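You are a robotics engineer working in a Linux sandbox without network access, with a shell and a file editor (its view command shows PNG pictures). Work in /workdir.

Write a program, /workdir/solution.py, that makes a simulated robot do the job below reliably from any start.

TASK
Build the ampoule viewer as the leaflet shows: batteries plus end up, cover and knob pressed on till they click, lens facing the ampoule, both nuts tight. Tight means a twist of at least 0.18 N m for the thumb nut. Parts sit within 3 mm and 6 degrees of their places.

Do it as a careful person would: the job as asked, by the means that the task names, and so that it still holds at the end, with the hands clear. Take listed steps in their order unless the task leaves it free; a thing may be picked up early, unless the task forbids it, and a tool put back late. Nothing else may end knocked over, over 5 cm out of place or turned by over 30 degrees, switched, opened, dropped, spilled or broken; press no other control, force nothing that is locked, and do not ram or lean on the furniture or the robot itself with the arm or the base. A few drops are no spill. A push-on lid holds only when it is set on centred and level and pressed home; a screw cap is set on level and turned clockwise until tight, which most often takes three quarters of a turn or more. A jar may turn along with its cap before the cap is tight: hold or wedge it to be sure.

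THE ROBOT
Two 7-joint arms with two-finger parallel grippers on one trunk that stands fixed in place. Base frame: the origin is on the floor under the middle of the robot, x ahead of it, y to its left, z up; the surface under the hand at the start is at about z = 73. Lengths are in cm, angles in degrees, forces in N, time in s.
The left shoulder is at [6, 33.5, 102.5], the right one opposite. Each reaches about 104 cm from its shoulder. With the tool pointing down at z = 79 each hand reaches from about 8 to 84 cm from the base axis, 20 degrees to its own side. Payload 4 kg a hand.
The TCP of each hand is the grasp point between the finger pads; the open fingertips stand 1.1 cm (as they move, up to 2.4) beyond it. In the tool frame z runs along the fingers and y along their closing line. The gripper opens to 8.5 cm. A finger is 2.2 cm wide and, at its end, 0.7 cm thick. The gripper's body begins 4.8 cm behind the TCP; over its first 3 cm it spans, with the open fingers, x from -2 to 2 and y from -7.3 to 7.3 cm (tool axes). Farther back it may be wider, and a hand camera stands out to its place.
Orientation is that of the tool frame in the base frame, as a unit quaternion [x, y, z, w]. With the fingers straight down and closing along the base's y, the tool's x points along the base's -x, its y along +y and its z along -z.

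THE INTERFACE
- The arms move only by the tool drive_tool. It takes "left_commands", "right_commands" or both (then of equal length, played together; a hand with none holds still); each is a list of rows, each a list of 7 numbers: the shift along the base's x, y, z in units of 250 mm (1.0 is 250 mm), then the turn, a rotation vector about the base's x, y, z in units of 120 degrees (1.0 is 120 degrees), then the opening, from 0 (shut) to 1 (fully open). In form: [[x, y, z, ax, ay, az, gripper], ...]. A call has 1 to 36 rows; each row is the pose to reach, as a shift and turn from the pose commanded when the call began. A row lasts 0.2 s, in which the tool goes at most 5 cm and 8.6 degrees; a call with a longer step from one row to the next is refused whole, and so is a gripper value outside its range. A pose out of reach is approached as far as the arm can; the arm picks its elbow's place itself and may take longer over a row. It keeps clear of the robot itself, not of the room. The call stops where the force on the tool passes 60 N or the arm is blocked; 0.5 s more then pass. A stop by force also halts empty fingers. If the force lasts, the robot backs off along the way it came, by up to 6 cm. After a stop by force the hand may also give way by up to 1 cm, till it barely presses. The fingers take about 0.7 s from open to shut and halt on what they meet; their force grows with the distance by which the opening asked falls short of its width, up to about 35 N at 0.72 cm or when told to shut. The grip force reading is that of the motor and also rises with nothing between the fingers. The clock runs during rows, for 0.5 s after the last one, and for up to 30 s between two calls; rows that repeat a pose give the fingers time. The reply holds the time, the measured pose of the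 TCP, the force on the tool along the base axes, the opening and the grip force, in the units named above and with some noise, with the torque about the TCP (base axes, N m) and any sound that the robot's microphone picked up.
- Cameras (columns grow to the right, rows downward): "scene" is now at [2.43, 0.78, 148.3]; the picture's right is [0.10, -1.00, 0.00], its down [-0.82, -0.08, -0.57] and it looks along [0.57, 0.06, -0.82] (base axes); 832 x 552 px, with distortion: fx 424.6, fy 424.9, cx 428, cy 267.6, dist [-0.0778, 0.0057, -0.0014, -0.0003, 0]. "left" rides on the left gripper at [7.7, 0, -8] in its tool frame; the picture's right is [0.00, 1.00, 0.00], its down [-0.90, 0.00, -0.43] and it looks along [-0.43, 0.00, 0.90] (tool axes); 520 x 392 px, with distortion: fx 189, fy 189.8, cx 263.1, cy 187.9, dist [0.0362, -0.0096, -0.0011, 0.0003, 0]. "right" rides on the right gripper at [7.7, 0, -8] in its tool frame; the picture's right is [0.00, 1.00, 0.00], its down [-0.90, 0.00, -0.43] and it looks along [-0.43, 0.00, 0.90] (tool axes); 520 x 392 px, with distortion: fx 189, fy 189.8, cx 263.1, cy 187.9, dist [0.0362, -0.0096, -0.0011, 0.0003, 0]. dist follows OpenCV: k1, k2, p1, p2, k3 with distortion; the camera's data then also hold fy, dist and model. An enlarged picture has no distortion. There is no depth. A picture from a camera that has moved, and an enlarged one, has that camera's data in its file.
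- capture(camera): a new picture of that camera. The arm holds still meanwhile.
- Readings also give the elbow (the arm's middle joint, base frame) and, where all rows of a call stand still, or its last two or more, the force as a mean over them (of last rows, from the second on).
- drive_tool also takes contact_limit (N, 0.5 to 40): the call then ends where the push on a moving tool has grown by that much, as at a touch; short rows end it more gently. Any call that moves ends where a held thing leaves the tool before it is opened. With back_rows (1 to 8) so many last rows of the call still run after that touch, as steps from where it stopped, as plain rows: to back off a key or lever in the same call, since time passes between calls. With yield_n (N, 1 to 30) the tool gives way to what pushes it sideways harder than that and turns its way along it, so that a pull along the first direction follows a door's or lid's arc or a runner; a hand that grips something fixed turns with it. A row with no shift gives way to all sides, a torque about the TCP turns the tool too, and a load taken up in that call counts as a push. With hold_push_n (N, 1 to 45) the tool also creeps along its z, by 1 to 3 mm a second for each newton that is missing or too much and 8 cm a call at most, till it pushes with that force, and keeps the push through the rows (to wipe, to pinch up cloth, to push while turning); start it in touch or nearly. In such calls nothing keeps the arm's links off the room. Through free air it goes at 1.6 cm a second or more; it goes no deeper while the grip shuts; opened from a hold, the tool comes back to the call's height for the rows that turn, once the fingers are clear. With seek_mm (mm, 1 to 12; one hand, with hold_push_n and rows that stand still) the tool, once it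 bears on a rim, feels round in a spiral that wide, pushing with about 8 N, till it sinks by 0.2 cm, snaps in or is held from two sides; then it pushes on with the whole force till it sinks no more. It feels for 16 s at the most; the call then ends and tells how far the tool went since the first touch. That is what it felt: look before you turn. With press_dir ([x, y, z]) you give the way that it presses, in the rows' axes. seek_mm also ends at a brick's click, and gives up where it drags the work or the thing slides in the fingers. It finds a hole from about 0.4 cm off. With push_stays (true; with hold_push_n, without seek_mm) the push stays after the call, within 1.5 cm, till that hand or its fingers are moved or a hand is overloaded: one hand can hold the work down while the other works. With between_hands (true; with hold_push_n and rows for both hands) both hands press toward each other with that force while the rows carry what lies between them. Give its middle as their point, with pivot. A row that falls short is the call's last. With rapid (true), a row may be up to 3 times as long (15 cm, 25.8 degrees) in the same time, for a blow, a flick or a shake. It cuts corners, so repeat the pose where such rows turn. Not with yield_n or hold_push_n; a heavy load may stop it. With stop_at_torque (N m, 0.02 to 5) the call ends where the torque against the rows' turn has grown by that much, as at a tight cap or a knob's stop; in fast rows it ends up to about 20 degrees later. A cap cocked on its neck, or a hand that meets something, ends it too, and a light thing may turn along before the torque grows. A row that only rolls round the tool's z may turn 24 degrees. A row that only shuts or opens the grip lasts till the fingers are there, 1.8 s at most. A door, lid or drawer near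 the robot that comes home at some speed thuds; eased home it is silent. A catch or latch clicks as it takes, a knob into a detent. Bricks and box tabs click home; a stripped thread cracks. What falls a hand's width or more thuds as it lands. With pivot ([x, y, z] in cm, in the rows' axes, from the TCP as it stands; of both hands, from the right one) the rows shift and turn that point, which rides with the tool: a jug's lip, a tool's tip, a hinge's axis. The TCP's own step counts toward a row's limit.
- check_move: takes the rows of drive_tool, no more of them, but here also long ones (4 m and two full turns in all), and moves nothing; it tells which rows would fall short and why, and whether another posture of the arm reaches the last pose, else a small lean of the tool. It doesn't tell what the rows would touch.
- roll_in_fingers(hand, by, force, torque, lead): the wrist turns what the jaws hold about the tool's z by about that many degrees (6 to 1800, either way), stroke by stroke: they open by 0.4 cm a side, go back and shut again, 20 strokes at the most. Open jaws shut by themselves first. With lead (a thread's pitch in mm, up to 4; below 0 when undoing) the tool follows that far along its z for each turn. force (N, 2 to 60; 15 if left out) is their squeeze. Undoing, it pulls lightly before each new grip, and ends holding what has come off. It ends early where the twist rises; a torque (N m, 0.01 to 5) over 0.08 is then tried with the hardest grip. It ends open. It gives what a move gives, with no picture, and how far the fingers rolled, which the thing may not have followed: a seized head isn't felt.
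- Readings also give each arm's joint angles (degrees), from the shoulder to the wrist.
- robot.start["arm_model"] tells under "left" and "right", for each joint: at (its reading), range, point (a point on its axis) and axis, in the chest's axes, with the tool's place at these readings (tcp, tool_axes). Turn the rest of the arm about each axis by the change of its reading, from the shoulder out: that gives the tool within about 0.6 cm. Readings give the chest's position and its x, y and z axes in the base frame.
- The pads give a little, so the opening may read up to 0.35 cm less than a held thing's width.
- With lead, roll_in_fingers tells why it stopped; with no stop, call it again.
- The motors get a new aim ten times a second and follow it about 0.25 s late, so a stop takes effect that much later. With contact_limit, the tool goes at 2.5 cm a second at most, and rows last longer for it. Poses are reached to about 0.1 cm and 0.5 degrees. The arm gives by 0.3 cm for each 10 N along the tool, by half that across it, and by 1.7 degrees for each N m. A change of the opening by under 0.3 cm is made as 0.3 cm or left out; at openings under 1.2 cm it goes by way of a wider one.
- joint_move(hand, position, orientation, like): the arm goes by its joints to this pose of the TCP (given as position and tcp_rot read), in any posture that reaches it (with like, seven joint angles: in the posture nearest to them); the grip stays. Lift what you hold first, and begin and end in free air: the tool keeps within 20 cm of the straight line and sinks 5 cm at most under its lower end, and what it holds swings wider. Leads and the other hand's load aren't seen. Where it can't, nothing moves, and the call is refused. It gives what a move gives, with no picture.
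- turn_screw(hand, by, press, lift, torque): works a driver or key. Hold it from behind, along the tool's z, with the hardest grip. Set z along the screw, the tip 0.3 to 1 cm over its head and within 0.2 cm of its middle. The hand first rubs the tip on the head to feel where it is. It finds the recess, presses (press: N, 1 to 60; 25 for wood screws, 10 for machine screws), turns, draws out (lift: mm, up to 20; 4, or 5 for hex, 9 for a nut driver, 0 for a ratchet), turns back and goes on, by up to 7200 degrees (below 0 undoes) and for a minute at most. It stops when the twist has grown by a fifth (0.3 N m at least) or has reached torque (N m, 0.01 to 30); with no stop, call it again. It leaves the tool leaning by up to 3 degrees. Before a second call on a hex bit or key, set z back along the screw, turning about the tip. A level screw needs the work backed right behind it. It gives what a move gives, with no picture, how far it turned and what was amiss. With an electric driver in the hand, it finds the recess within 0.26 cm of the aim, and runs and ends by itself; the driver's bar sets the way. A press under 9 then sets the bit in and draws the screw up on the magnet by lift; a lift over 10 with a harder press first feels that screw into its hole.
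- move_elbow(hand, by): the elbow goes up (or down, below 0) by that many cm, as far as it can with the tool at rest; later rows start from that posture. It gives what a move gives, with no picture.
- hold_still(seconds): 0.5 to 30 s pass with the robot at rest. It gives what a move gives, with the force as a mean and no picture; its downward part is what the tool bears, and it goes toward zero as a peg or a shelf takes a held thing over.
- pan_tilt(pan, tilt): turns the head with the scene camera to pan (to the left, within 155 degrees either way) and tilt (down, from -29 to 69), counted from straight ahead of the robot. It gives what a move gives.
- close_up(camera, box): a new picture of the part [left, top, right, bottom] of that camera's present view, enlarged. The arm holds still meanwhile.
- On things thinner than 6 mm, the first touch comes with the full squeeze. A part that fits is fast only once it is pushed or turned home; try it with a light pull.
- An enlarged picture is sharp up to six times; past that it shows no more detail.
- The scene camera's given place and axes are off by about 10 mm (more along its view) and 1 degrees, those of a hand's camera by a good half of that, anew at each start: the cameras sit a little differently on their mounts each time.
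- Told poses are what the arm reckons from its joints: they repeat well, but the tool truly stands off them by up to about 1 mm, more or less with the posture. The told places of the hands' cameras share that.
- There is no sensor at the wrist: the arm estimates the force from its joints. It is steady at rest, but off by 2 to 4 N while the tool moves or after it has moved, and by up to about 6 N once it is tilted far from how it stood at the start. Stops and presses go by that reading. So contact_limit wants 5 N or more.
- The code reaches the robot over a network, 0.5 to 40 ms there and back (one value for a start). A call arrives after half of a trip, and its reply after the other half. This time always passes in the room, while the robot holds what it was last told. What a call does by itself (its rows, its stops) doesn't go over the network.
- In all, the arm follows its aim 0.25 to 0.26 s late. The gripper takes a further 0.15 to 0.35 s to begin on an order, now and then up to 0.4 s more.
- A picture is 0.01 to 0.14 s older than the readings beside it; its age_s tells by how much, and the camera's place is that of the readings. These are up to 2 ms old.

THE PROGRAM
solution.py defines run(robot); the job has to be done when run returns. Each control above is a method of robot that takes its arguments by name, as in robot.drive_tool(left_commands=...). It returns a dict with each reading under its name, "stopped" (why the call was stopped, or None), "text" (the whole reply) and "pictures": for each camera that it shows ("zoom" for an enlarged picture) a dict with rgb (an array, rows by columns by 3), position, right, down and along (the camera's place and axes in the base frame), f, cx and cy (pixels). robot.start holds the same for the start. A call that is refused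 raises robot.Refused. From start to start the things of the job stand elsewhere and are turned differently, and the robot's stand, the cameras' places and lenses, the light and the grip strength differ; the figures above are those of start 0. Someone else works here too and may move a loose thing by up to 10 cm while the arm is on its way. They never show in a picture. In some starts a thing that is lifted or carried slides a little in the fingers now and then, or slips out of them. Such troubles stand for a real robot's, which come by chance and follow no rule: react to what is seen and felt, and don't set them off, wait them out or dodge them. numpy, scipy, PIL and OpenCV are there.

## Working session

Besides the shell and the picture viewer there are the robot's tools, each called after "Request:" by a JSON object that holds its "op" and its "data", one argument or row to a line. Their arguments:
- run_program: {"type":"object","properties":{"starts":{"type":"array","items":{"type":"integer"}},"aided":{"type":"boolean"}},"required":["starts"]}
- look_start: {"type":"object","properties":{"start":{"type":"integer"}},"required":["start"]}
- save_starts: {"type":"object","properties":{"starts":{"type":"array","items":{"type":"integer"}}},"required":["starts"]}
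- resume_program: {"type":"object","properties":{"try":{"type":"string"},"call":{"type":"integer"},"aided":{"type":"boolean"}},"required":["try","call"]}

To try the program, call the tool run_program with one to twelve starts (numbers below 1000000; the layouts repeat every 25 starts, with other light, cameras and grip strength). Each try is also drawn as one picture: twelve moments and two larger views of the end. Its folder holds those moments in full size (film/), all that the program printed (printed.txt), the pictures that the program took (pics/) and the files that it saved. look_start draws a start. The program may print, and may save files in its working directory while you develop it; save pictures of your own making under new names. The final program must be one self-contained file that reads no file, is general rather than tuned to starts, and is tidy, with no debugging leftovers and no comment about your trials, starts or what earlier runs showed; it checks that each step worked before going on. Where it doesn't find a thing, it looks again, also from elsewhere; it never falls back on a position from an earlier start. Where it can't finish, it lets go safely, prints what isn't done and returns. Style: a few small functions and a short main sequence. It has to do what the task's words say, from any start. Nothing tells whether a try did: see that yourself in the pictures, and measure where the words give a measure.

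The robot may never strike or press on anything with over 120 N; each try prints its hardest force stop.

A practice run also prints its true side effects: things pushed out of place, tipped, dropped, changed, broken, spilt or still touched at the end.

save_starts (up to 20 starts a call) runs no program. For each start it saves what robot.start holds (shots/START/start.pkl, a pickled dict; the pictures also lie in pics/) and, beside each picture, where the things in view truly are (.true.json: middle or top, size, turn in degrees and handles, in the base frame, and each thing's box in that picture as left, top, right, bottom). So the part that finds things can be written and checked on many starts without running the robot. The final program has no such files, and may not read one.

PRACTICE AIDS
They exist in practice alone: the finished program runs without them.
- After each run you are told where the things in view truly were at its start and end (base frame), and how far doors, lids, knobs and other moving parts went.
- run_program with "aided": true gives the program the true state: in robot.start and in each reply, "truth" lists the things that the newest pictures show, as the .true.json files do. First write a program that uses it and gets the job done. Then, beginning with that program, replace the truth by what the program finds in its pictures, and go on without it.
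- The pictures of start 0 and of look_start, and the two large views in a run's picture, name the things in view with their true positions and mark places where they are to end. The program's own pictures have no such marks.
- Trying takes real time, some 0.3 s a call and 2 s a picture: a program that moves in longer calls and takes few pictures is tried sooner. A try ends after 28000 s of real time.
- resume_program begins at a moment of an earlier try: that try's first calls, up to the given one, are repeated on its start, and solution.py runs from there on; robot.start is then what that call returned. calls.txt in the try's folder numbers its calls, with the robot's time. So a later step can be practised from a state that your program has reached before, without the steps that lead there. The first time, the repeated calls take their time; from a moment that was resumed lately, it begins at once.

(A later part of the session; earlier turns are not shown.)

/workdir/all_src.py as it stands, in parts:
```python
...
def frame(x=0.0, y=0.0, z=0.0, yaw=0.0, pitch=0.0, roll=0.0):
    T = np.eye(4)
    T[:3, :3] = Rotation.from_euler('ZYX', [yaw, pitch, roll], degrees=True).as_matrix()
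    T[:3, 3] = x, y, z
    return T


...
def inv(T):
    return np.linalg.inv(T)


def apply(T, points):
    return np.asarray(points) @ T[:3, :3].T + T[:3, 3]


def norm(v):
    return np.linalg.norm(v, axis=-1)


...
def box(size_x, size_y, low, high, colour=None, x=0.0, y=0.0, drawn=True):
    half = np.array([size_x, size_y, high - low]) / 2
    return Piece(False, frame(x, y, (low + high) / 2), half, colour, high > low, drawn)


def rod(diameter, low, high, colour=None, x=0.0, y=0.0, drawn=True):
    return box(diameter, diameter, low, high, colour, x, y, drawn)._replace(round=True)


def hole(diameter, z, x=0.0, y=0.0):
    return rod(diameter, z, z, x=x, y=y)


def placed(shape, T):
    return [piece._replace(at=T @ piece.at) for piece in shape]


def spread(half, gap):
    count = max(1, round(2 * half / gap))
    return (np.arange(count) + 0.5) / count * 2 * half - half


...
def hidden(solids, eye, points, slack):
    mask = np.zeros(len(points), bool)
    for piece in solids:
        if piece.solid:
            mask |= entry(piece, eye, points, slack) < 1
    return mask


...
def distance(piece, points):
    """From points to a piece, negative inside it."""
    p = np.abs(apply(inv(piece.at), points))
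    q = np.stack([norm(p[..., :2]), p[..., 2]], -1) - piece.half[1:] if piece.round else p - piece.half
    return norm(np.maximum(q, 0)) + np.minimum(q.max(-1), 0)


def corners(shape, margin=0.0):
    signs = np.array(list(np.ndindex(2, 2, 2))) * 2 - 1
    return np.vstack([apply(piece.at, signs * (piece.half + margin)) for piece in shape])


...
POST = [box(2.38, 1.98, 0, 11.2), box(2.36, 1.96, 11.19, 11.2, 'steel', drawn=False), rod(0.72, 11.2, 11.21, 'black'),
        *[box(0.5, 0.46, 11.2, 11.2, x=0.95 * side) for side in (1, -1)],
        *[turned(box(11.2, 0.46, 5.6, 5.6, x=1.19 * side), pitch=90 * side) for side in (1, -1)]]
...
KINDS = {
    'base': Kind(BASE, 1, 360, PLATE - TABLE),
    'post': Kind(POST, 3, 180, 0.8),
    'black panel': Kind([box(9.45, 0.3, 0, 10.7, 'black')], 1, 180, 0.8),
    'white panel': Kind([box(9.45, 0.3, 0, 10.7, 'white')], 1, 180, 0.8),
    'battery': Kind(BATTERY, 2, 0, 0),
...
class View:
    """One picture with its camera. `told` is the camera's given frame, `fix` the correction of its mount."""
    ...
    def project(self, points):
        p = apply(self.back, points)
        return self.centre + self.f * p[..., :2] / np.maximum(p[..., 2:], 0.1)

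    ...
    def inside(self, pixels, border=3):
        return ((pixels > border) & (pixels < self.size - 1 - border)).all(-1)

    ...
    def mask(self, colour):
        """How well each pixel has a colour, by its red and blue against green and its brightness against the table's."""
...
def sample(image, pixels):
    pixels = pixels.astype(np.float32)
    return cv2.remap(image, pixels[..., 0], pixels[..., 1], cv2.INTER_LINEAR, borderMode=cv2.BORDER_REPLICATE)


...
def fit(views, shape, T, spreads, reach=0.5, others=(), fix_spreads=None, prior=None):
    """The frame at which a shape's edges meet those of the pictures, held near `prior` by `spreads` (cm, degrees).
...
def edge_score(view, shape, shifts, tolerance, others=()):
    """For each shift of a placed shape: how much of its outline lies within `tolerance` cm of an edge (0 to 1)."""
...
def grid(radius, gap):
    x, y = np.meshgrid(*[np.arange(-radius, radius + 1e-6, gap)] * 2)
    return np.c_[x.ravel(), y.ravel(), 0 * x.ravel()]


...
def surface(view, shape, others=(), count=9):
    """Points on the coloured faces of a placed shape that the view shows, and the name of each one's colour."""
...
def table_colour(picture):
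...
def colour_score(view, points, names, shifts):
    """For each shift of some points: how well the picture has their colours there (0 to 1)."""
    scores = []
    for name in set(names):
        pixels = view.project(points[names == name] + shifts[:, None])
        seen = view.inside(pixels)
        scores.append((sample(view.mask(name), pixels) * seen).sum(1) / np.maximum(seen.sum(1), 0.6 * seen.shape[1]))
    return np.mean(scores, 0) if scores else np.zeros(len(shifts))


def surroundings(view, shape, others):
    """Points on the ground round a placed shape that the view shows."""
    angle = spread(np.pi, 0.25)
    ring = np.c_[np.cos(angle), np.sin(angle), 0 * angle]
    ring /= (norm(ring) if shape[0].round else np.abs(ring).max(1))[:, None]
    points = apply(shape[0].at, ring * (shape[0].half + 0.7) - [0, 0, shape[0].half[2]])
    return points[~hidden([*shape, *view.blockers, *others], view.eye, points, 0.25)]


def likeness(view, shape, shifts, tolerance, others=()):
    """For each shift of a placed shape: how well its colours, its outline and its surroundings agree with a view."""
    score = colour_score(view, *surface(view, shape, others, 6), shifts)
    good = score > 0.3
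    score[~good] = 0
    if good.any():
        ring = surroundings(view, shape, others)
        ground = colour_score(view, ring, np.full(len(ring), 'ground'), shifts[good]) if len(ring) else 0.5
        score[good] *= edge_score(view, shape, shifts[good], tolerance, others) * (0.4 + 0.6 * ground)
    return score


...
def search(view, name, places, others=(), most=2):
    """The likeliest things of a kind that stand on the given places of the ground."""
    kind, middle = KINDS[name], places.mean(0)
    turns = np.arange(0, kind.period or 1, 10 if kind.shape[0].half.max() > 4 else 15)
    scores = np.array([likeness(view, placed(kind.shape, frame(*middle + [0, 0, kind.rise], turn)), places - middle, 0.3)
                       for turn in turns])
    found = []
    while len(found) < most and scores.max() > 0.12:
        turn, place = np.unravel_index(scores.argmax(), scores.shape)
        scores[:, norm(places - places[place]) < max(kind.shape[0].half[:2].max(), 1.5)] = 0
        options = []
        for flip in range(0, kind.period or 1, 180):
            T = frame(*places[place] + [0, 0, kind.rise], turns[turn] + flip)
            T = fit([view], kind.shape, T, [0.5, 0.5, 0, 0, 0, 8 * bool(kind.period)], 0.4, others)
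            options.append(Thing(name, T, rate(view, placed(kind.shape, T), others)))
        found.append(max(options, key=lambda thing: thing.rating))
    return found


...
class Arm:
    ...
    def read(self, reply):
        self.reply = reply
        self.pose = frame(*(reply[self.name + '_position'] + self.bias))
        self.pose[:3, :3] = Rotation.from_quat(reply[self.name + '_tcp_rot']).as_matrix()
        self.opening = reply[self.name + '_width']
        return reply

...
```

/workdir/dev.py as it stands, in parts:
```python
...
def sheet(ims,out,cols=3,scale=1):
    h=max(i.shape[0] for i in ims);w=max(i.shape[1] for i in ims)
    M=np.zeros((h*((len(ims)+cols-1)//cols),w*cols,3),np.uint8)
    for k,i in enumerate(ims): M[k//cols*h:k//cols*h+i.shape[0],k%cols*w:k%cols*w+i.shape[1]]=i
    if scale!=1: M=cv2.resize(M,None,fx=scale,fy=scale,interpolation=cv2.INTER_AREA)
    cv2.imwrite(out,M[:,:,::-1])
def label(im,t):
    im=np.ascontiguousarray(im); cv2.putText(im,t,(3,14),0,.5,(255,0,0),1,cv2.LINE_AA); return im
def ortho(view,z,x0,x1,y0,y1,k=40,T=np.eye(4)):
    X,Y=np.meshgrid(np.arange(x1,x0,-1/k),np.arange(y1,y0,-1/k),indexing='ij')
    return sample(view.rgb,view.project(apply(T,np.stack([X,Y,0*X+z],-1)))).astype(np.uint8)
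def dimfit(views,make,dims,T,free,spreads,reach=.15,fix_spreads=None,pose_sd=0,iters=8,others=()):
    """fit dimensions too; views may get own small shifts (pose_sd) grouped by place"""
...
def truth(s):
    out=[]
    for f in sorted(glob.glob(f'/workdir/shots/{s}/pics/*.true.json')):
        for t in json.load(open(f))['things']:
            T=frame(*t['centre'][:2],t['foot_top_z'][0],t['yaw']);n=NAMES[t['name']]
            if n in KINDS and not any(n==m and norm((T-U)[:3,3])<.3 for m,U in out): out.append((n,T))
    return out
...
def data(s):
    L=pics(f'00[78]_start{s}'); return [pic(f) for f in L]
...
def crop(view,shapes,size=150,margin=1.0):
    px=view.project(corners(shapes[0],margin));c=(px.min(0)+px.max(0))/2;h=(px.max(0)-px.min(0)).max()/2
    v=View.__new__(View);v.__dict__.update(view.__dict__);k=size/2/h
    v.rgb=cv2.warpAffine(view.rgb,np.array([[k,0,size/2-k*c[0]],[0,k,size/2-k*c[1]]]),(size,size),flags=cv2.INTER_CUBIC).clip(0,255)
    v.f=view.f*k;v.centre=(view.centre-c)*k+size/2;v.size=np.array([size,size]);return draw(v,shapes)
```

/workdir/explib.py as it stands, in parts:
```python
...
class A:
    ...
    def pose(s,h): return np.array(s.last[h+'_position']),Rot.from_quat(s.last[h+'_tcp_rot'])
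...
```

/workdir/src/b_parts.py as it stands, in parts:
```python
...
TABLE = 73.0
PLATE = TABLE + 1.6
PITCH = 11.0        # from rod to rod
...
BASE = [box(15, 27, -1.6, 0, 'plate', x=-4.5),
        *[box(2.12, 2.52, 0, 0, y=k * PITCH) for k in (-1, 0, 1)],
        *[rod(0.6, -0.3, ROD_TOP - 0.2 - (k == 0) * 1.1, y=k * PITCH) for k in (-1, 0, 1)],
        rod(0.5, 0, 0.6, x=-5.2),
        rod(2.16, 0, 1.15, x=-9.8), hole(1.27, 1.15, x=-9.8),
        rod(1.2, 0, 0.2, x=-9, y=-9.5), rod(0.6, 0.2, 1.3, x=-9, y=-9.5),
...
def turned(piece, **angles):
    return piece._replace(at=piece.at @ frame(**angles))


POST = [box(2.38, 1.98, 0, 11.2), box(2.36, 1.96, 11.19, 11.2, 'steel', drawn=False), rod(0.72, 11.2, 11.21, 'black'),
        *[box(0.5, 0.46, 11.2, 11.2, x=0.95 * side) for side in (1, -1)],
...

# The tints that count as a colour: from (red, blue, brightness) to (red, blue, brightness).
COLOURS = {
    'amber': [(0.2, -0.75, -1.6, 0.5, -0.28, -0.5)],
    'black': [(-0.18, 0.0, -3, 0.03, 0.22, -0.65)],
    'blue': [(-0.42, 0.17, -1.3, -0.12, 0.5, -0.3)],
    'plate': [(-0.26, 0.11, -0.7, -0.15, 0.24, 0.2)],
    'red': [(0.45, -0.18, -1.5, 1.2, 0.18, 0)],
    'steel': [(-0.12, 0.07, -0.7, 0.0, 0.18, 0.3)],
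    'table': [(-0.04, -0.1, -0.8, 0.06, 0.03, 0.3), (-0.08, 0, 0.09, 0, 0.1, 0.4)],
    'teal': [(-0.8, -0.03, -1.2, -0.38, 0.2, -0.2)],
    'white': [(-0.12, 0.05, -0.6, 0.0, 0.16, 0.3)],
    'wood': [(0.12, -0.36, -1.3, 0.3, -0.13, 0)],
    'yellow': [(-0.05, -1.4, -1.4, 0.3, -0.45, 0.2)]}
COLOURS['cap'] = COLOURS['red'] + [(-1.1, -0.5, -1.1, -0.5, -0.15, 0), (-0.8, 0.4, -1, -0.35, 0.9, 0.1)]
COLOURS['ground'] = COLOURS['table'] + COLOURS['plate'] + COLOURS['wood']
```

View /workdir/m1.png

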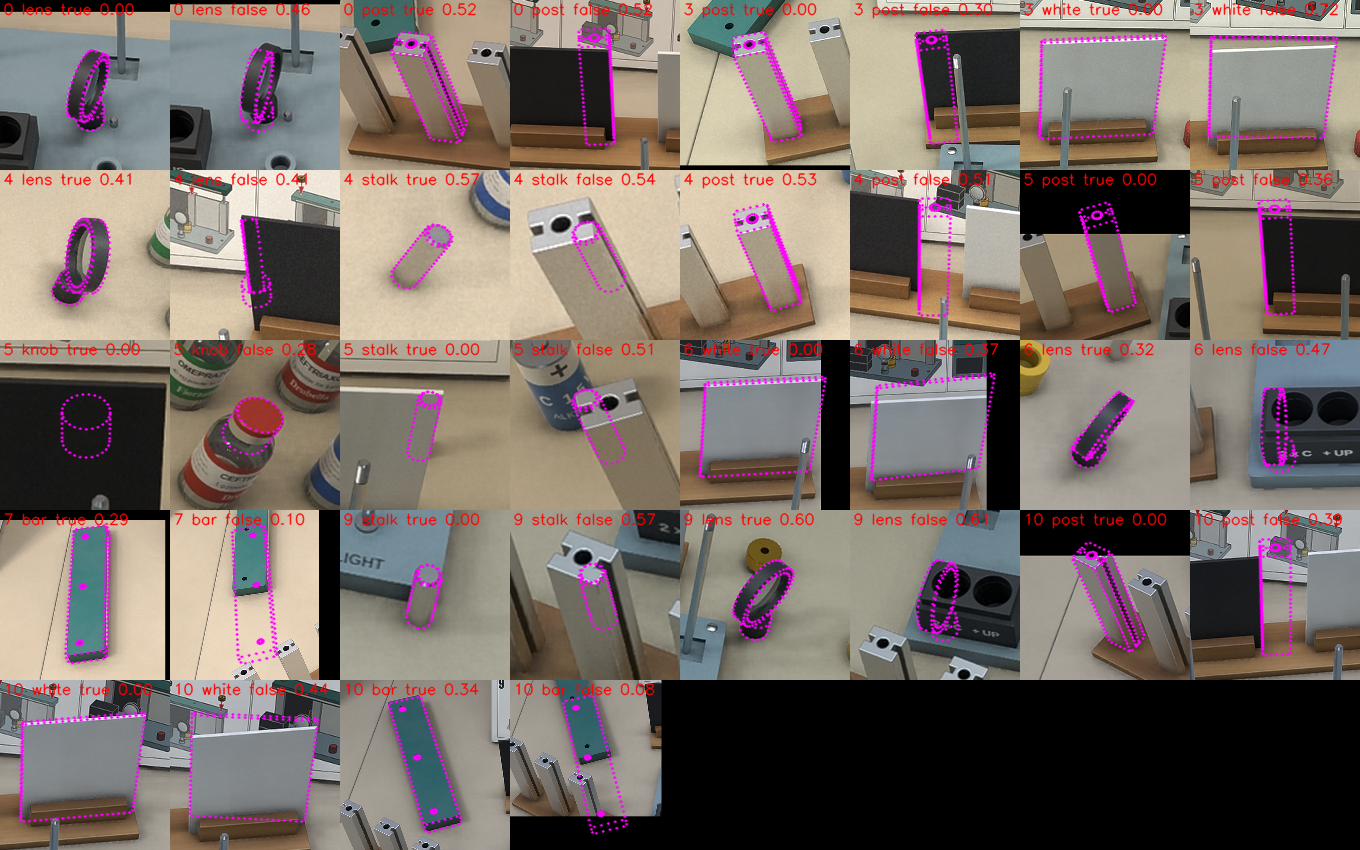

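```bash
cd /workdir && cat > t9.py <<'E'
exec(open('dev.py').read())
stats,fixes=pickle.load(open('stats.pkl','rb'));ims=[]
for s in (3,7):
    P=data(s);V=[View(p,fixes[s]) for p in P[1:8]];tr=truth(s)
    b=[T for n,T in tr if n=='black panel'][0];w=[T for n,T in tr if n=='white panel'][0]
    T=b.copy();T[:3,3]=(b+w)[:3,3]/2;print('gap',norm((b-w)[:3,3]))
    mk=lambda d:[box(d['L'],d['W'],-.8,0)]+[box(d['l'],d['w'],0,d['h'],x=k*6.6) for k in(1,-1)]
    pan=placed(KINDS['black panel'].shape,b)+placed(KINDS['black panel'].shape,w)
    v=V[4] if s==3 else V[3]
    d,T,_,_=dimfit([v],mk,dict(L=24.5,W=5.6,l=8,w=2.2,h=1.5),T,['L','W','l','w','h'],[.1,.03,0,0,0,1],.4,others=pan)
    ims.append(crop(v,[placed(mk(d),T)],450,0))
    ps=[T for n,T in tr if n=='post'];T=ps[0].copy();T[:3,3]=np.mean([p[:3,3] for p in ps],0)
    mk=lambda d:[box(d['L'],d['W'],-.8,0)];v=V[6] if 0 else V[2]
    d,T,_,_=dimfit([v,V[1]],mk,dict(L=16,W=5),T,['L','W'],[.1,.1,0,0,0,1],.6,others=[pc for p in ps for pc in placed(POST,p)])
    ims.append(crop(v,[placed(mk(d),T)],450,0))
sheet(ims,'m1.png',4,.8)
# leaflet foot
ims=[]
for s in [0,2,3,4,5,6,7,8,9,10]:
    w=View(data(s)[0],fixes[s]);im=np.ascontiguousarray(ortho(w,73,70,100,-60,70,4))
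    for x in (80,85,90): cv2.line(im,(0,(100-x)*4),(520,(100-x)*4),(255,0,0) if x==80 else (0,0,255),1)
    ims.append(label(im,str(s)))
sheet(ims,'m2.png',2)
E
rm -f m1.png m2.png; python3 t9.py
```

```text
gap 13.23782459469833
rms px 0.391 mean w 0.64
{'L': (23.813 ±0.091), 'W': (5.068 ±0.059), 'l': (7.946 ±0.043), 'w': (1.802 ±0.066), 'h': (1.702 ±0.03)}
rms px 0.319 mean w 0.68
{'L': (15.293 ±0.068), 'W': (5.569 ±0.034)}
gap 13.130879635424277
rms px 0.356 mean w 0.75
{'L': (23.916 ±0.169), 'W': (5.285 ±0.064), 'l': (7.959 ±0.052), 'w': (2.044 ±0.072), 'h': (1.704 ±0.033)}
rms px 0.251 mean w 0.69
{'L': (15.683 ±0.082), 'W': (5.546 ±0.035)}
```

View /workdir/m1.png

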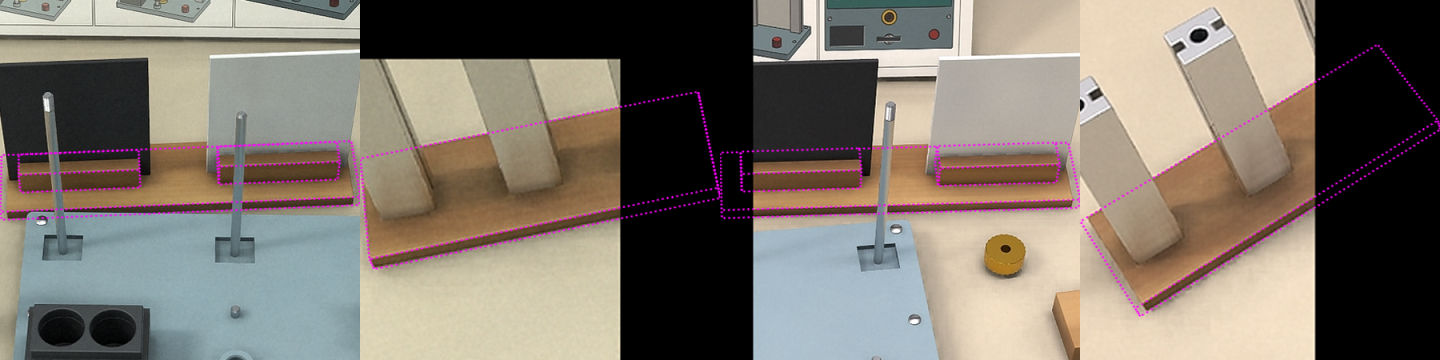

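View /workdir/m2.png

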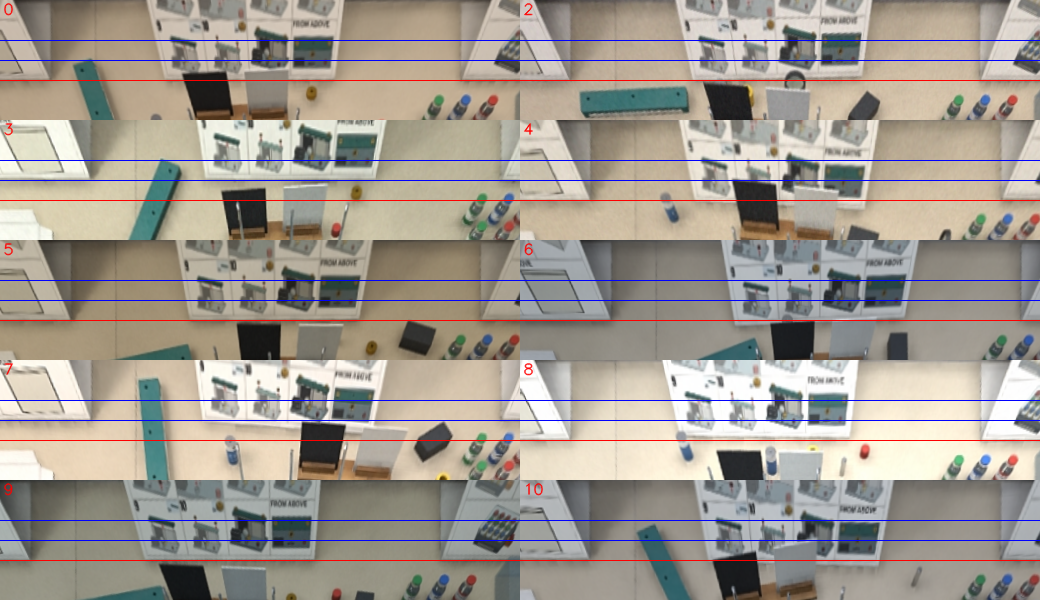

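```bash
cd /workdir && python3 - <<'E'
p='src/b_parts.py';s=open(p).read()
a=s.index('POST = [');b=s.index('# The tints')
s=s[:a]+'''POST = [box(2.38, 1.98, 0, 11.2, 'pale'), box(2.36, 1.96, 11.19, 11.2, 'steel', drawn=False), rod(0.72, 11.2, 11.21, 'black'),
        *[box(0.5, 0.46, 11.2, 11.2, x=0.95 * side) for side in (1, -1)],
        *[turned(box(11.2, 0.46, 5.6, 5.6, x=1.19 * side), pitch=90 * side) for side in (1, -1)]]
BAR = [box(26, 5, 0, 1.6, 'teal'), *[hole(0.7, 1.6, x=k * PITCH, y=0.7) for k in (-1, 0, 1)]]
BATTERY = [rod(2.58, 0, 3.45, 'blue'), rod(2.58, 3.45, 4.8), rod(2.4, 4.8, 4.85, 'steel', drawn=False), hole(0.66, 5.0)]
LENS = [rod(2.0, 0, 1.4, 'black'), turned(rod(4.95, 3.52, 4.52, 'black'), roll=90),
        turned(rod(4.2, 3.51, 4.53, drawn=False), roll=90), turned(rod(2.6, 3.5, 4.54, 'clear', drawn=False), roll=90),
        *[turned(hole(4.2, 4.02, y=0.51 * side), roll=-90 * side) for side in (1, -1)]]
AMPOULE = [rod(1.6, 0, 2.4, 'amber'), rod(1.6, 2.4, 3.5), rod(1.6, 3.5, 3.9, 'amber'),
           rod(0.9, 3.9, 5.7, 'amber', drawn=False), rod(0.6, 6.2, 7.3, 'amber')]
VIAL = [rod(3.0, 0.1, 3.3), rod(3.0, 3.3, 4.3, drawn=False), rod(2.3, 5.45, 5.75, 'cap')]
POST_RACK = [box(4.2, 5.4, -0.8, 0, 'wood', drawn=False)]
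PANEL_RACK = [box(10, 5, -0.8, 0, 'wood', drawn=False), box(7.95, 1.9, 0, 1.7, 'wood')]

# shape; how many there are; the angle after which it looks the same again (0: round); what it stands in, and how high
Kind = namedtuple('Kind', 'shape count period stand rise', defaults=([], 0))
KINDS = {
    'base': Kind(BASE, 1, 360, [], PLATE - TABLE),
    'black panel': Kind([box(9.45, 0.3, 0, 10.7, 'black')], 1, 180, PANEL_RACK, 0.8),
    'white panel': Kind([box(9.45, 0.3, 0, 10.7, 'steel')], 1, 180, PANEL_RACK, 0.8),
    'post': Kind(POST, 3, 180, POST_RACK, 0.8),
    'bar': Kind(BAR, 1, 360),
    'block': Kind([box(16, 4.44, 0, 2, 'wood'), hole(1.3, 2), rod(1.1, 2, 2.9, x=-6)], 1, 360),
    'cover': Kind([box(7.18, 4.18, 0, 2.75, 'black')], 1, 180),
    'vial': Kind(VIAL, 12, 0),
    'battery': Kind(BATTERY, 2, 0),
    'cup': Kind([rod(3.18, 0, 2.8, 'yellow'), hole(1.95, 2.8)], 1, 0),
    'nut': Kind([rod(2.52, 0.3, 1.5, 'yellow'), hole(0.64, 1.5)], 2, 0),
    'knob': Kind([rod(2.16, 0, 1.75, 'red')], 1, 0),
    'ampoule': Kind(AMPOULE, 1, 0, [rod(3.6, -0.4, 1.6, drawn=False)], 0.4),
    'lens': Kind(LENS, 1, 180),
    'stalk': Kind([rod(1.2, 0, 3.9, 'pale'), rod(1.0, 3.99, 4.0, 'steel')], 1, 0),
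}

'''+s[b:]
s=s.replace("    'white': [(-0.12, 0.05, -0.6, 0.0, 0.16, 0.3)],\n","")
s=s.replace("'steel': [(-0.12, 0.07, -0.7, 0.0, 0.18, 0.3)],","'steel': [(-0.12, 0.06, -0.7, 0.0, 0.18, 0.3)],")
s=s.replace("    'plate': [","    'clear': [(-2, -2, -0.75, 2, 2, 1)],\n    'pale': [(-0.2, -0.12, -0.95, 0.1, 0.2, 0.3)],\n    'plate': [")
open(p,'w').write(s)
E
cat > src/c_wfind.py <<'E'


# ---------------------------------------------------------------- finding things

SURE = 0.3      # the least rating of a thing that is really there


class Thing:
    def __init__(self, name, pose, racked=True):
        self.name, self.kind, self.pose = name, KINDS[name], pose
        self.stand = self.kind.stand if racked else []
        self.rating = 1.0

    @property
    def shape(self):
        return placed(self.kind.shape + self.stand, self.pose)

    @property
    def place(self):
        return self.pose[:3, 3]

    def overlaps(self, other):
        return any(distance(piece, apply(b.pose, b.kind.shape[0].at[:3, 3])) < 0.4
                   for a, b in ((self, other), (other, self)) for piece in placed(a.kind.shape, a.pose) if piece.solid)


def colour_score(view, points, names, shifts):
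    """For each shift of some points: how well the picture has their colours there (0 to 1)."""
    score = np.full(len(shifts), float(len(points) > 0))
    for name in set(names):
        pixels = view.project(points[names == name] + shifts[:, None])
        seen = view.inside(pixels)
        share = (sample(view.mask(name), pixels) * seen).sum(1) / np.maximum(seen.sum(1), 0.6 * seen.shape[1])
        score *= np.minimum(1.15 * share, 1) ** 0.75
    return score


def surroundings(view, shape, others):
    """Points on the ground round a placed shape that the view shows."""
    angle = spread(np.pi, 0.25)
    ring = np.c_[np.cos(angle), np.sin(angle), 0 * angle]
    ring /= (norm(ring) if shape[0].round else np.abs(ring).max(1))[:, None]
    points = apply(shape[0].at, ring * (shape[0].half + 0.7) - [0, 0, shape[0].half[2]])
    return points[~hidden([*shape, *view.blockers, *others], view.eye, points, 0.25)]


def likeness(view, shape, shifts, tolerance, others=()):
    """For each shift of a placed shape: how well its colours, its outline and its surroundings agree with a view."""
    score = colour_score(view, *surface(view, shape, others, 6), shifts)
    good = score > 0.2
    score[~good] = 0
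    if good.any():
        ring = surroundings(view, shape, others)
        ground = colour_score(view, ring, np.full(len(ring), 'ground'), shifts[good]) if len(ring) else 0.7
        score[good] *= edge_score(view, shape, shifts[good], tolerance, others) * (0.3 + 0.7 * ground)
    return score


def rate(view, thing, others):
    """How well a view shows a thing. Colours that the other things explain count for little."""
    points, names = surface(view, placed(thing.kind.shape, thing.pose), others, 6)
    shares = [np.mean(hidden([p for p in others if p.colour and set(COLOURS[p.colour]) & set(COLOURS[name])],
                             view.eye, view.eye + 3 * (points[names == name] - view.eye), 0.15)) for name in set(names)]
    return likeness(view, thing.shape, np.zeros((1, 3)), 0.06, others)[0] * (1 - 0.8 * max(shares, default=0) ** 2)


def refine(view, thing, others):
    """Fit a standing thing to a view, either way round where its ends differ little, and rate it."""
    options = []
    for flip in range(0, thing.kind.period or 1, 180):
        thing.pose = fit([view], thing.kind.shape + thing.stand, thing.pose @ frame(yaw=flip),
                         [0.5, 0.5, 0, 0, 0, 8 * bool(thing.kind.period)], 0.4, others)
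        options.append((rate(view, thing, others), thing.pose))
    thing.rating, thing.pose = max(options, key=lambda option: option[0])
    return thing


def search(view, name, places, others=(), most=2, racked=True):
    """The likeliest things of a kind that stand on the given places of the ground."""
    kind, found = KINDS[name], []
    middle, rise = np.r_[places.mean(0)[:2], TABLE], [0, 0, kind.rise * racked]
    turns = np.arange(0, kind.period or 1, 10 if kind.shape[0].half.max() > 4 else 15)
    scores = np.array([likeness(view, Thing(name, frame(*middle + rise, turn), racked).shape, places - middle, 0.3)
                       for turn in turns])
    while len(found) < most and scores.max() > 0.15:
        turn, place = np.unravel_index(scores.argmax(), scores.shape)
        scores[:, norm(places - places[place]) < max(kind.shape[0].half[:2].max(), 1.5)] = 0
        found.append(refine(view, Thing(name, frame(*places[place] + rise, turns[turn]), racked), others))
    return found


def solids(things):
    return [piece for thing in things for piece in thing.shape if piece.solid]


def discover(patches, known):
    """The things, besides the known ones, that some views show, each on its own patch of places."""
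    things = list(known)
    for name, kind in KINDS.items():
        lacking, others = kind.count - sum(thing.name == name for thing in known), solids(things)
        found = [thing for view, places in patches if lacking > 0 for thing in search(view, name, places, others, lacking + 2)]
        for thing in sorted(found, key=lambda thing: -thing.rating):
            if lacking and thing.rating > SURE and not any(thing.overlaps(other) for other in things):
                things.append(thing)
                lacking -= 1
            elif not any(thing.overlaps(other) and other.name == name for other in things): REJ.append(thing)  #DBG
    return things[len(known):]
REJ = []  #DBG
E
cat > t7.py <<'E'
exec(open('dev.py').read())
stats,fixes=pickle.load(open('stats.pkl','rb'));B=pickle.load(open('bases.pkl','rb'))
for s in eval(sys.argv[1]):
    P=data(s);tab=table_colour(P[0]);base=Thing('base',B[s]);t=time.time();tr=truth(s);pa=[];REJ.clear()
    for p,(x,y) in zip(P[1:7],[(x,y) for x in (41,70) for y in (-29,5,39)]):
        v=View(p,fixes[s],tab);pl=grid(17,.5)*[.88,1,1]+[x,y,73]
        pl[distance(base.shape[0],pl+[0,0,.8])<0,2]=PLATE;pa.append((v,pl))
    C=discover(pa,[base]);line=[]
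    for n in KINDS:
        if n=='base':continue
        c=[th for th in C if th.name==n];T=[T for m,T in tr if m==n]
        ok=lambda th:not T or any(norm((th.pose-U)[:2,3])<.6 for U in T)
        line.append('%s %s/%d'%(n[:4],','.join(('%d' if ok(th) else '!%d!')%(100*th.rating) for th in c) if n!='vial' else len(c),100*max([th.rating for th in REJ if th.name==n],default=0)))
    print(s,'%.0fs'%(time.time()-t),' '.join(line),flush=True)
E
export OMP_NUM_THREADS=1 OPENBLAS_NUM_THREADS=1; (python3 t7.py [0,2,3,4,5] a > a.txt & python3 t7.py [6,7,8,9,10] b > b.txt; wait); cat a.txt b.txt
```

```text
0 48s blac 85/12 whit 73/19 post 55,51,44/19 bar 90/50 bloc 74/28 cove 98/20 vial 8/24 batt 71,66/21 cup 87/22 nut 92,79/10 knob 98/22 ampo /60 lens !33!/27 stal 78/51
2 44s blac 86/22 whit 75/15 post 57,53,53/22 bar 94/8 bloc 81/25 cove 90/45 vial 8/23 batt 73/40 cup /25 nut 91,89/30 knob 97/24 ampo /64 lens /30 stal 78/57
3 41s blac 82/12 whit 67/12 post 60,53/19 bar 93/0 bloc 68/25 cove 94/18 vial 5/28 batt 72,63/46 cup 85/21 nut 90,86/0 knob /24 ampo /66 lens 64/34 stal 73/55
4 41s blac 84/15 whit 69/11 post 61,47,45/26 bar 92/14 bloc 75/22 cove 99/41 vial 4/23 batt 74,64/17 cup 86/20 nut 89,78/12 knob 93/23 ampo /64 lens 81/32 stal 57/49
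5 42s blac 89/16 whit 63/25 post 62,53/19 bar 90/13 bloc 71/40 cove 98/36 vial 4/15 batt 68,65/16 cup 84/23 nut 85/11 knob /19 ampo /61 lens 86/34 stal !43!/48
6 45s blac 77/11 whit 51/8 post 59,57,48/12 bar 97/6 bloc 66/25 cove 91/33 vial 4/22 batt 62/20 cup 90/22 nut 91,90/12 knob 94/0 ampo /60 lens 85/30 stal 77/47
7 43s blac 82/16 whit 57/28 post 66,54,50/18 bar 71/7 bloc 72/40 cove 93/21 vial 4/22 batt 72,67/22 cup 87/17 nut 94,79/13 knob 97/32 ampo /61 lens 82/26 stal 73/45
8 43s blac 82/15 whit 57/12 post 60,58,40/5 bar 97/9 bloc 74/40 cove 92/28 vial 8/22 batt 73,70/25 cup /19 nut 86,80/50 knob 98/17 ampo /65 lens 57/30 stal 76/55
9 46s blac 86/17 whit 71/20 post 50,49,47/20 bar 94/12 bloc 73/20 cove 98/38 vial 12/22 batt 72,70/56 cup 88/18 nut 92,63/13 knob 98/24 ampo /64 lens 82/27 stal !44!/41
10 41s blac 84/22 whit 64/38 post 38,33/13 bar !30!/11 bloc 76/33 cove 92/30 vial 4/17 batt 65,62/20 cup 88/22 nut 92,92/7 knob 94/20 ampo /64 lens 85/26 stal 80/52
```

```bash
cd /workdir && python3 - <<'E'
p='src/c_wfind.py';s=open(p).read()
s=s.replace("apply(b.pose, b.kind.shape[0].at[:3, 3])","apply(b.pose, corners(b.kind.shape).mean(0))")
open(p,'w').write(s)
E
cat > t8.py <<'E'
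exec(open('dev.py').read())
stats,fixes=pickle.load(open('stats.pkl','rb'));B=pickle.load(open('bases.pkl','rb'));ims=[]
def parts(v,th,oth):
    sh=th.shape;z=np.zeros((1,3));p,n=surface(v,sh,oth,6);r=surroundings(v,sh,oth)
    return ' '.join('%s%d'%(k[0],100*sample(v.mask(k),v.project(p[n==k])[None]).mean()) for k in sorted(set(n)))+' e%d g%d'%(100*edge_score(v,sh,z,.06,oth)[0],100*sample(v.mask('ground'),v.project(r)[None]).mean())
for s,n in eval(sys.argv[1]):
    P=data(s);tab=table_colour(P[0]);base=Thing('base',B[s]);tr=truth(s);oth=solids([base]+[Thing(m,T) for m,T in tr if list(KINDS).index(m)<list(KINDS).index(n)]);c=[]
    for p,(x,y) in zip(P[1:7],[(x,y) for x in (41,70) for y in (-29,5,39)]):
        v=View(p,fixes[s],tab);pl=grid(17,.5)*[.88,1,1]+[x,y,73];pl[distance(base.shape[0],pl+[0,0,.8])<0,2]=PLATE
        c+=[(th,v) for th in search(v,n,pl,oth,4)]
    for th,v in sorted(c,key=lambda a:-a[0].rating)[:4]:
        im=label(crop(v,[th.shape],170,1.5),f'{s} {n[:5]} {th.rating:.2f}');cv2.putText(im,parts(v,th,oth),(2,165),0,.38,(255,0,0),1,cv2.LINE_AA);ims.append(im)
sheet(ims,'m1.png',8)
E
rm -f m1.png; python3 t8.py "[(0,'stalk'),(2,'stalk'),(9,'stalk'),(4,'stalk'),(3,'post'),(10,'post'),(0,'lens'),(8,'post')]"
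```

```text
Traceback (most recent call last):
  File "/workdir/t8.py", line 12, in <module>
    im=label(crop(v,[th.shape],170,1.5),f'{s} {n[:5]} {th.rating:.2f}');cv2.putText(im,parts(v,th,oth),(2,165),0,.38,(255,0,0),1,cv2.LINE_AA);ims.append(im)
                                                                                       ~~~~~^^^^^^^^^^
  File "/workdir/t8.py", line 5, in parts
    return ' '.join('%s%d'%(k[0],100*sample(v.mask(k),v.project(p[n==k])[None]).mean()) for k in sorted(set(n)))+' e%d g%d'%(100*edge_score(v,sh,z,.06,oth)[0],100*sample(v.mask('ground'),v.project(r)[None]).mean())
                                                                                                                                                                   ~~~~~~^^^^^^^^^^^^^^^^^^^^^^^^^^^^^^^^^^^^^
  File "/workdir/all_src.py", line 286, in sample
    return cv2.remap(image, pixels[..., 0], pixels[..., 1], cv2.INTER_LINEAR, borderMode=cv2.BORDER_REPLICATE)
           ~~~~~~~~~^^^^^^^^^^^^^^^^^^^^^^^^^^^^^^^^^^^^^^^^^^^^^^^^^^^^^^^^^^^^^^^^^^^^^^^^^^^^^^^^^^^^^^^^^^
cv2.error: OpenCV(4.12.0) /io/opencv/modules/imgproc/src/imgwarp.cpp:1703: error: (-215:Assertion failed) !_map1.empty() in function 'remap'
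```

View /workdir/m1.png

```text
The path /workdir/m1.png does not exist. Please provide a valid path.
```

```bash
cd /workdir && sed -i "s/100\*sample(v.mask('ground'),v.project(r)\[None\]).mean())/100*sample(v.mask('ground'),v.project(r)[None]).mean() if len(r) else -1)/" t8.py; rm -f m1.png; python3 t8.py "[(0,'stalk'),(2,'stalk'),(9,'stalk'),(4,'stalk'),(3,'post'),(10,'post'),(0,'lens'),(8,'post')]"
```

```text
(no output)
```

View /workdir/m1.png

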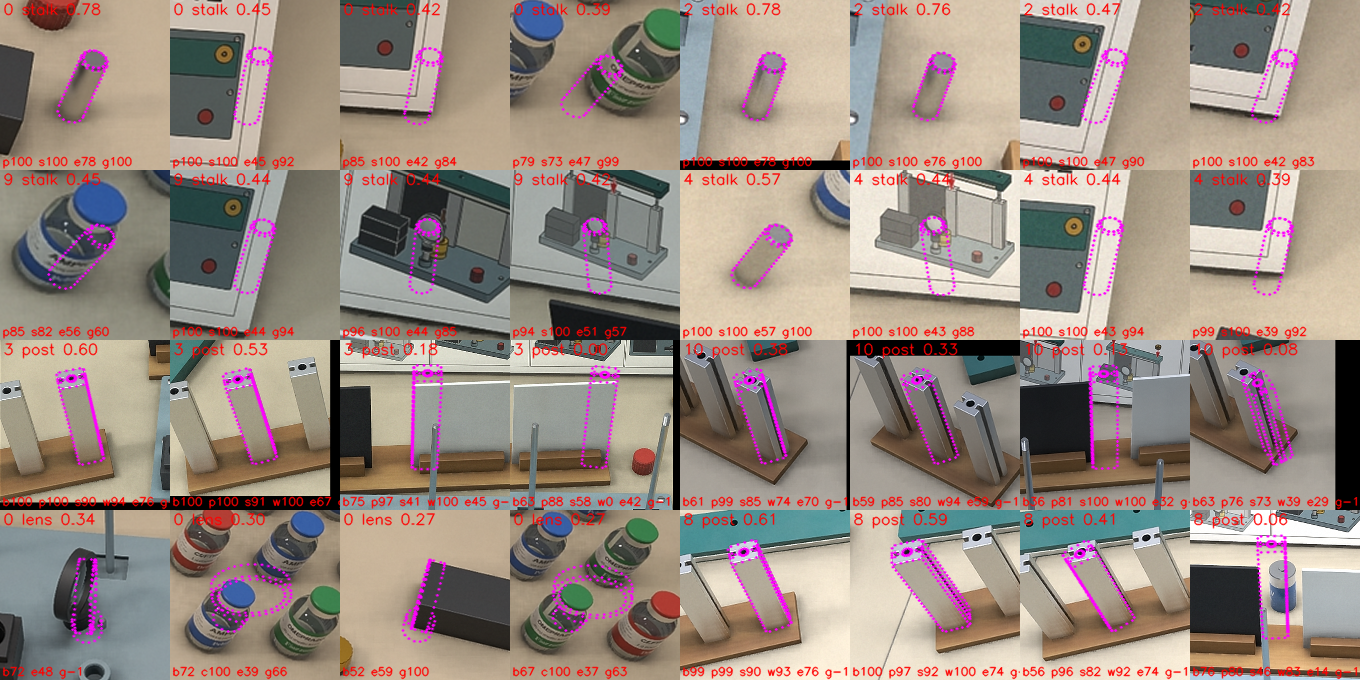

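```bash
cd /workdir && python3 - <<'E'
p='src/b_parts.py';s=open(p).read()
s=s.replace("rod(0.72, 11.2, 11.21, 'black')","hole(0.72, 11.2)")
s=s.replace("VIAL = [rod(3.0, 0.1, 3.3), rod(3.0, 3.3, 4.3, drawn=False),","VIAL = [rod(3.0, 0.1, 3.3, 'label'), rod(3.0, 3.3, 5.0, 'label', drawn=False),")
s=s.replace("COLOURS['ground']","COLOURS['label'] = COLOURS['cap'] + COLOURS['black'] + COLOURS['steel'] + COLOURS['clear']\nCOLOURS['ground']")
open(p,'w').write(s)
p='src/c_wfind.py';s=open(p).read()
s=s.replace("""    points = apply(shape[0].at, ring * (shape[0].half + 0.7) - [0, 0, shape[0].half[2]])
    return points[~hidden([*shape, *view.blockers, *others], view.eye, points, 0.25)]""","""    points = apply(shape[0].at, ring * (shape[0].half + 0.6) - [0, 0, shape[0].half[2] - 0.4])
    return points[~hidden([*shape, *view.blockers, *others], view.eye, points, 0.2)]""")
a=s.index('def discover');s=s[:a]+'''def discover(patches, known):
    """The things, besides the known ones, that some views show, each on its own patch of places."""
    def lacking(name):
        return KINDS[name].count - sum(thing.name == name for thing in things)

    things, found = list(known), []
    for name in filter(lacking, KINDS):
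        options = [(thing, view) for view, places in patches
                   for thing in search(view, name, places, solids(known), lacking(name) + 4)]
        found += sorted(options, key=lambda option: -option[0].rating)
    for least in (0.6, 0.45, SURE):
        for thing, view in found:
            if thing.rating > least and lacking(thing.name) and not any(map(thing.overlaps, things)):
                thing.rating = rate(view, thing, solids(things))
                things += [thing] * bool(thing.rating > least)
    REJ[:] = [t for t, v in found if not any(map(t.overlaps, things)) and setattr(t, 'rating', rate(v, t, solids(things))) is None]  #DBG
    return things[len(known):]
REJ = []  #DBG
'''
s=s.replace("scores.max() > 0.15","scores.max() > 0.2")
open(p,'w').write(s)
p='t7.py';s=open(p).read()
s=s.replace(";pa.append((v,pl))",";q=apply(inv(base.pose),pl);pa.append((v,pl[(q[:,0]<18.5)|(abs(q[:,1])>24)]))")
open(p,'w').write(s)
E
export OMP_NUM_THREADS=1 OPENBLAS_NUM_THREADS=1; (python3 t7.py [0,2,3,4,5] a > a.txt & python3 t7.py [6,7,8,9,10] b > b.txt; wait); cat a.txt b.txt
```

```text
0 42s blac 85/13 whit 73/13 post 73,67,64/36 bar 91/0 bloc 74/19 cove 98/13 vial 8/12 batt 71,66/0 cup 87/0 nut 92,79/0 knob 98/8 ampo 60/12 lens 46/25 stal 78/44
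2 45s blac 86/12 whit 75/8 post 70,66,61/27 bar 94/0 bloc 81/19 cove 90/12 vial 8/17 batt 73/0 cup /8 nut 91,89/28 knob 97/0 ampo 64/16 lens /28 stal 78/42
3 47s blac 82/7 whit 67/8 post 61,60,!47!/13 bar 93/0 bloc 68/19 cove 94/13 vial 4/10 batt 72,63/0 cup 85/14 nut 90,86/0 knob 96/19 ampo 66/18 lens 81/22 stal 73/41
4 42s blac 84/9 whit 69/12 post 72,68,53/33 bar 92/0 bloc 75/14 cove 99/9 vial 4/12 batt 74,64/0 cup 86/10 nut 89,78/6 knob 93/0 ampo 64/11 lens 81/27 stal 57/39
5 44s blac 89/13 whit 63/0 post 75,65/20 bar 90/0 bloc 71/34 cove 98/17 vial 4/12 batt 65,68/0 cup 84/12 nut 85/5 knob /0 ampo 59/12 lens 86/23 stal !39!/36
6 41s blac 77/5 whit 51/7 post 70,68,57/32 bar 97/0 bloc 66/12 cove 91/0 vial 4/4 batt 62/0 cup 90/0 nut 91,90/0 knob 94/0 ampo 61/12 lens 85/24 stal 77/38
7 44s blac 83/30 whit 57/16 post 81,64,60/36 bar 37/0 bloc 72/43 cove 93/19 vial 4/4 batt 72,67/16 cup 87/12 nut 94,79/0 knob 97/3 ampo 62/11 lens 82/39 stal 73/37
8 48s blac 82/8 whit 57/10 post 78,70,69/29 bar 96/0 bloc 74/19 cove 92/10 vial 8/16 batt 73,70/0 cup /0 nut 86,80/9 knob 98/19 ampo 65/11 lens 57/25 stal 76/37
9 49s blac 86/19 whit 71/7 post 61,60,58/38 bar 94/0 bloc 73/20 cove 98/25 vial 12/5 batt 72,70/11 cup 88/9 nut 92,61/0 knob 98/0 ampo 64/13 lens 82/19 stal !52!/38
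10 42s blac 84/15 whit 64/18 post 47,40,!34!/36 bar /25 bloc 76/9 cove 92/16 vial 4/14 batt 65,62/0 cup 88/0 nut 92,92/2 knob 94/7 ampo 64/17 lens 85/20 stal 80/41
```

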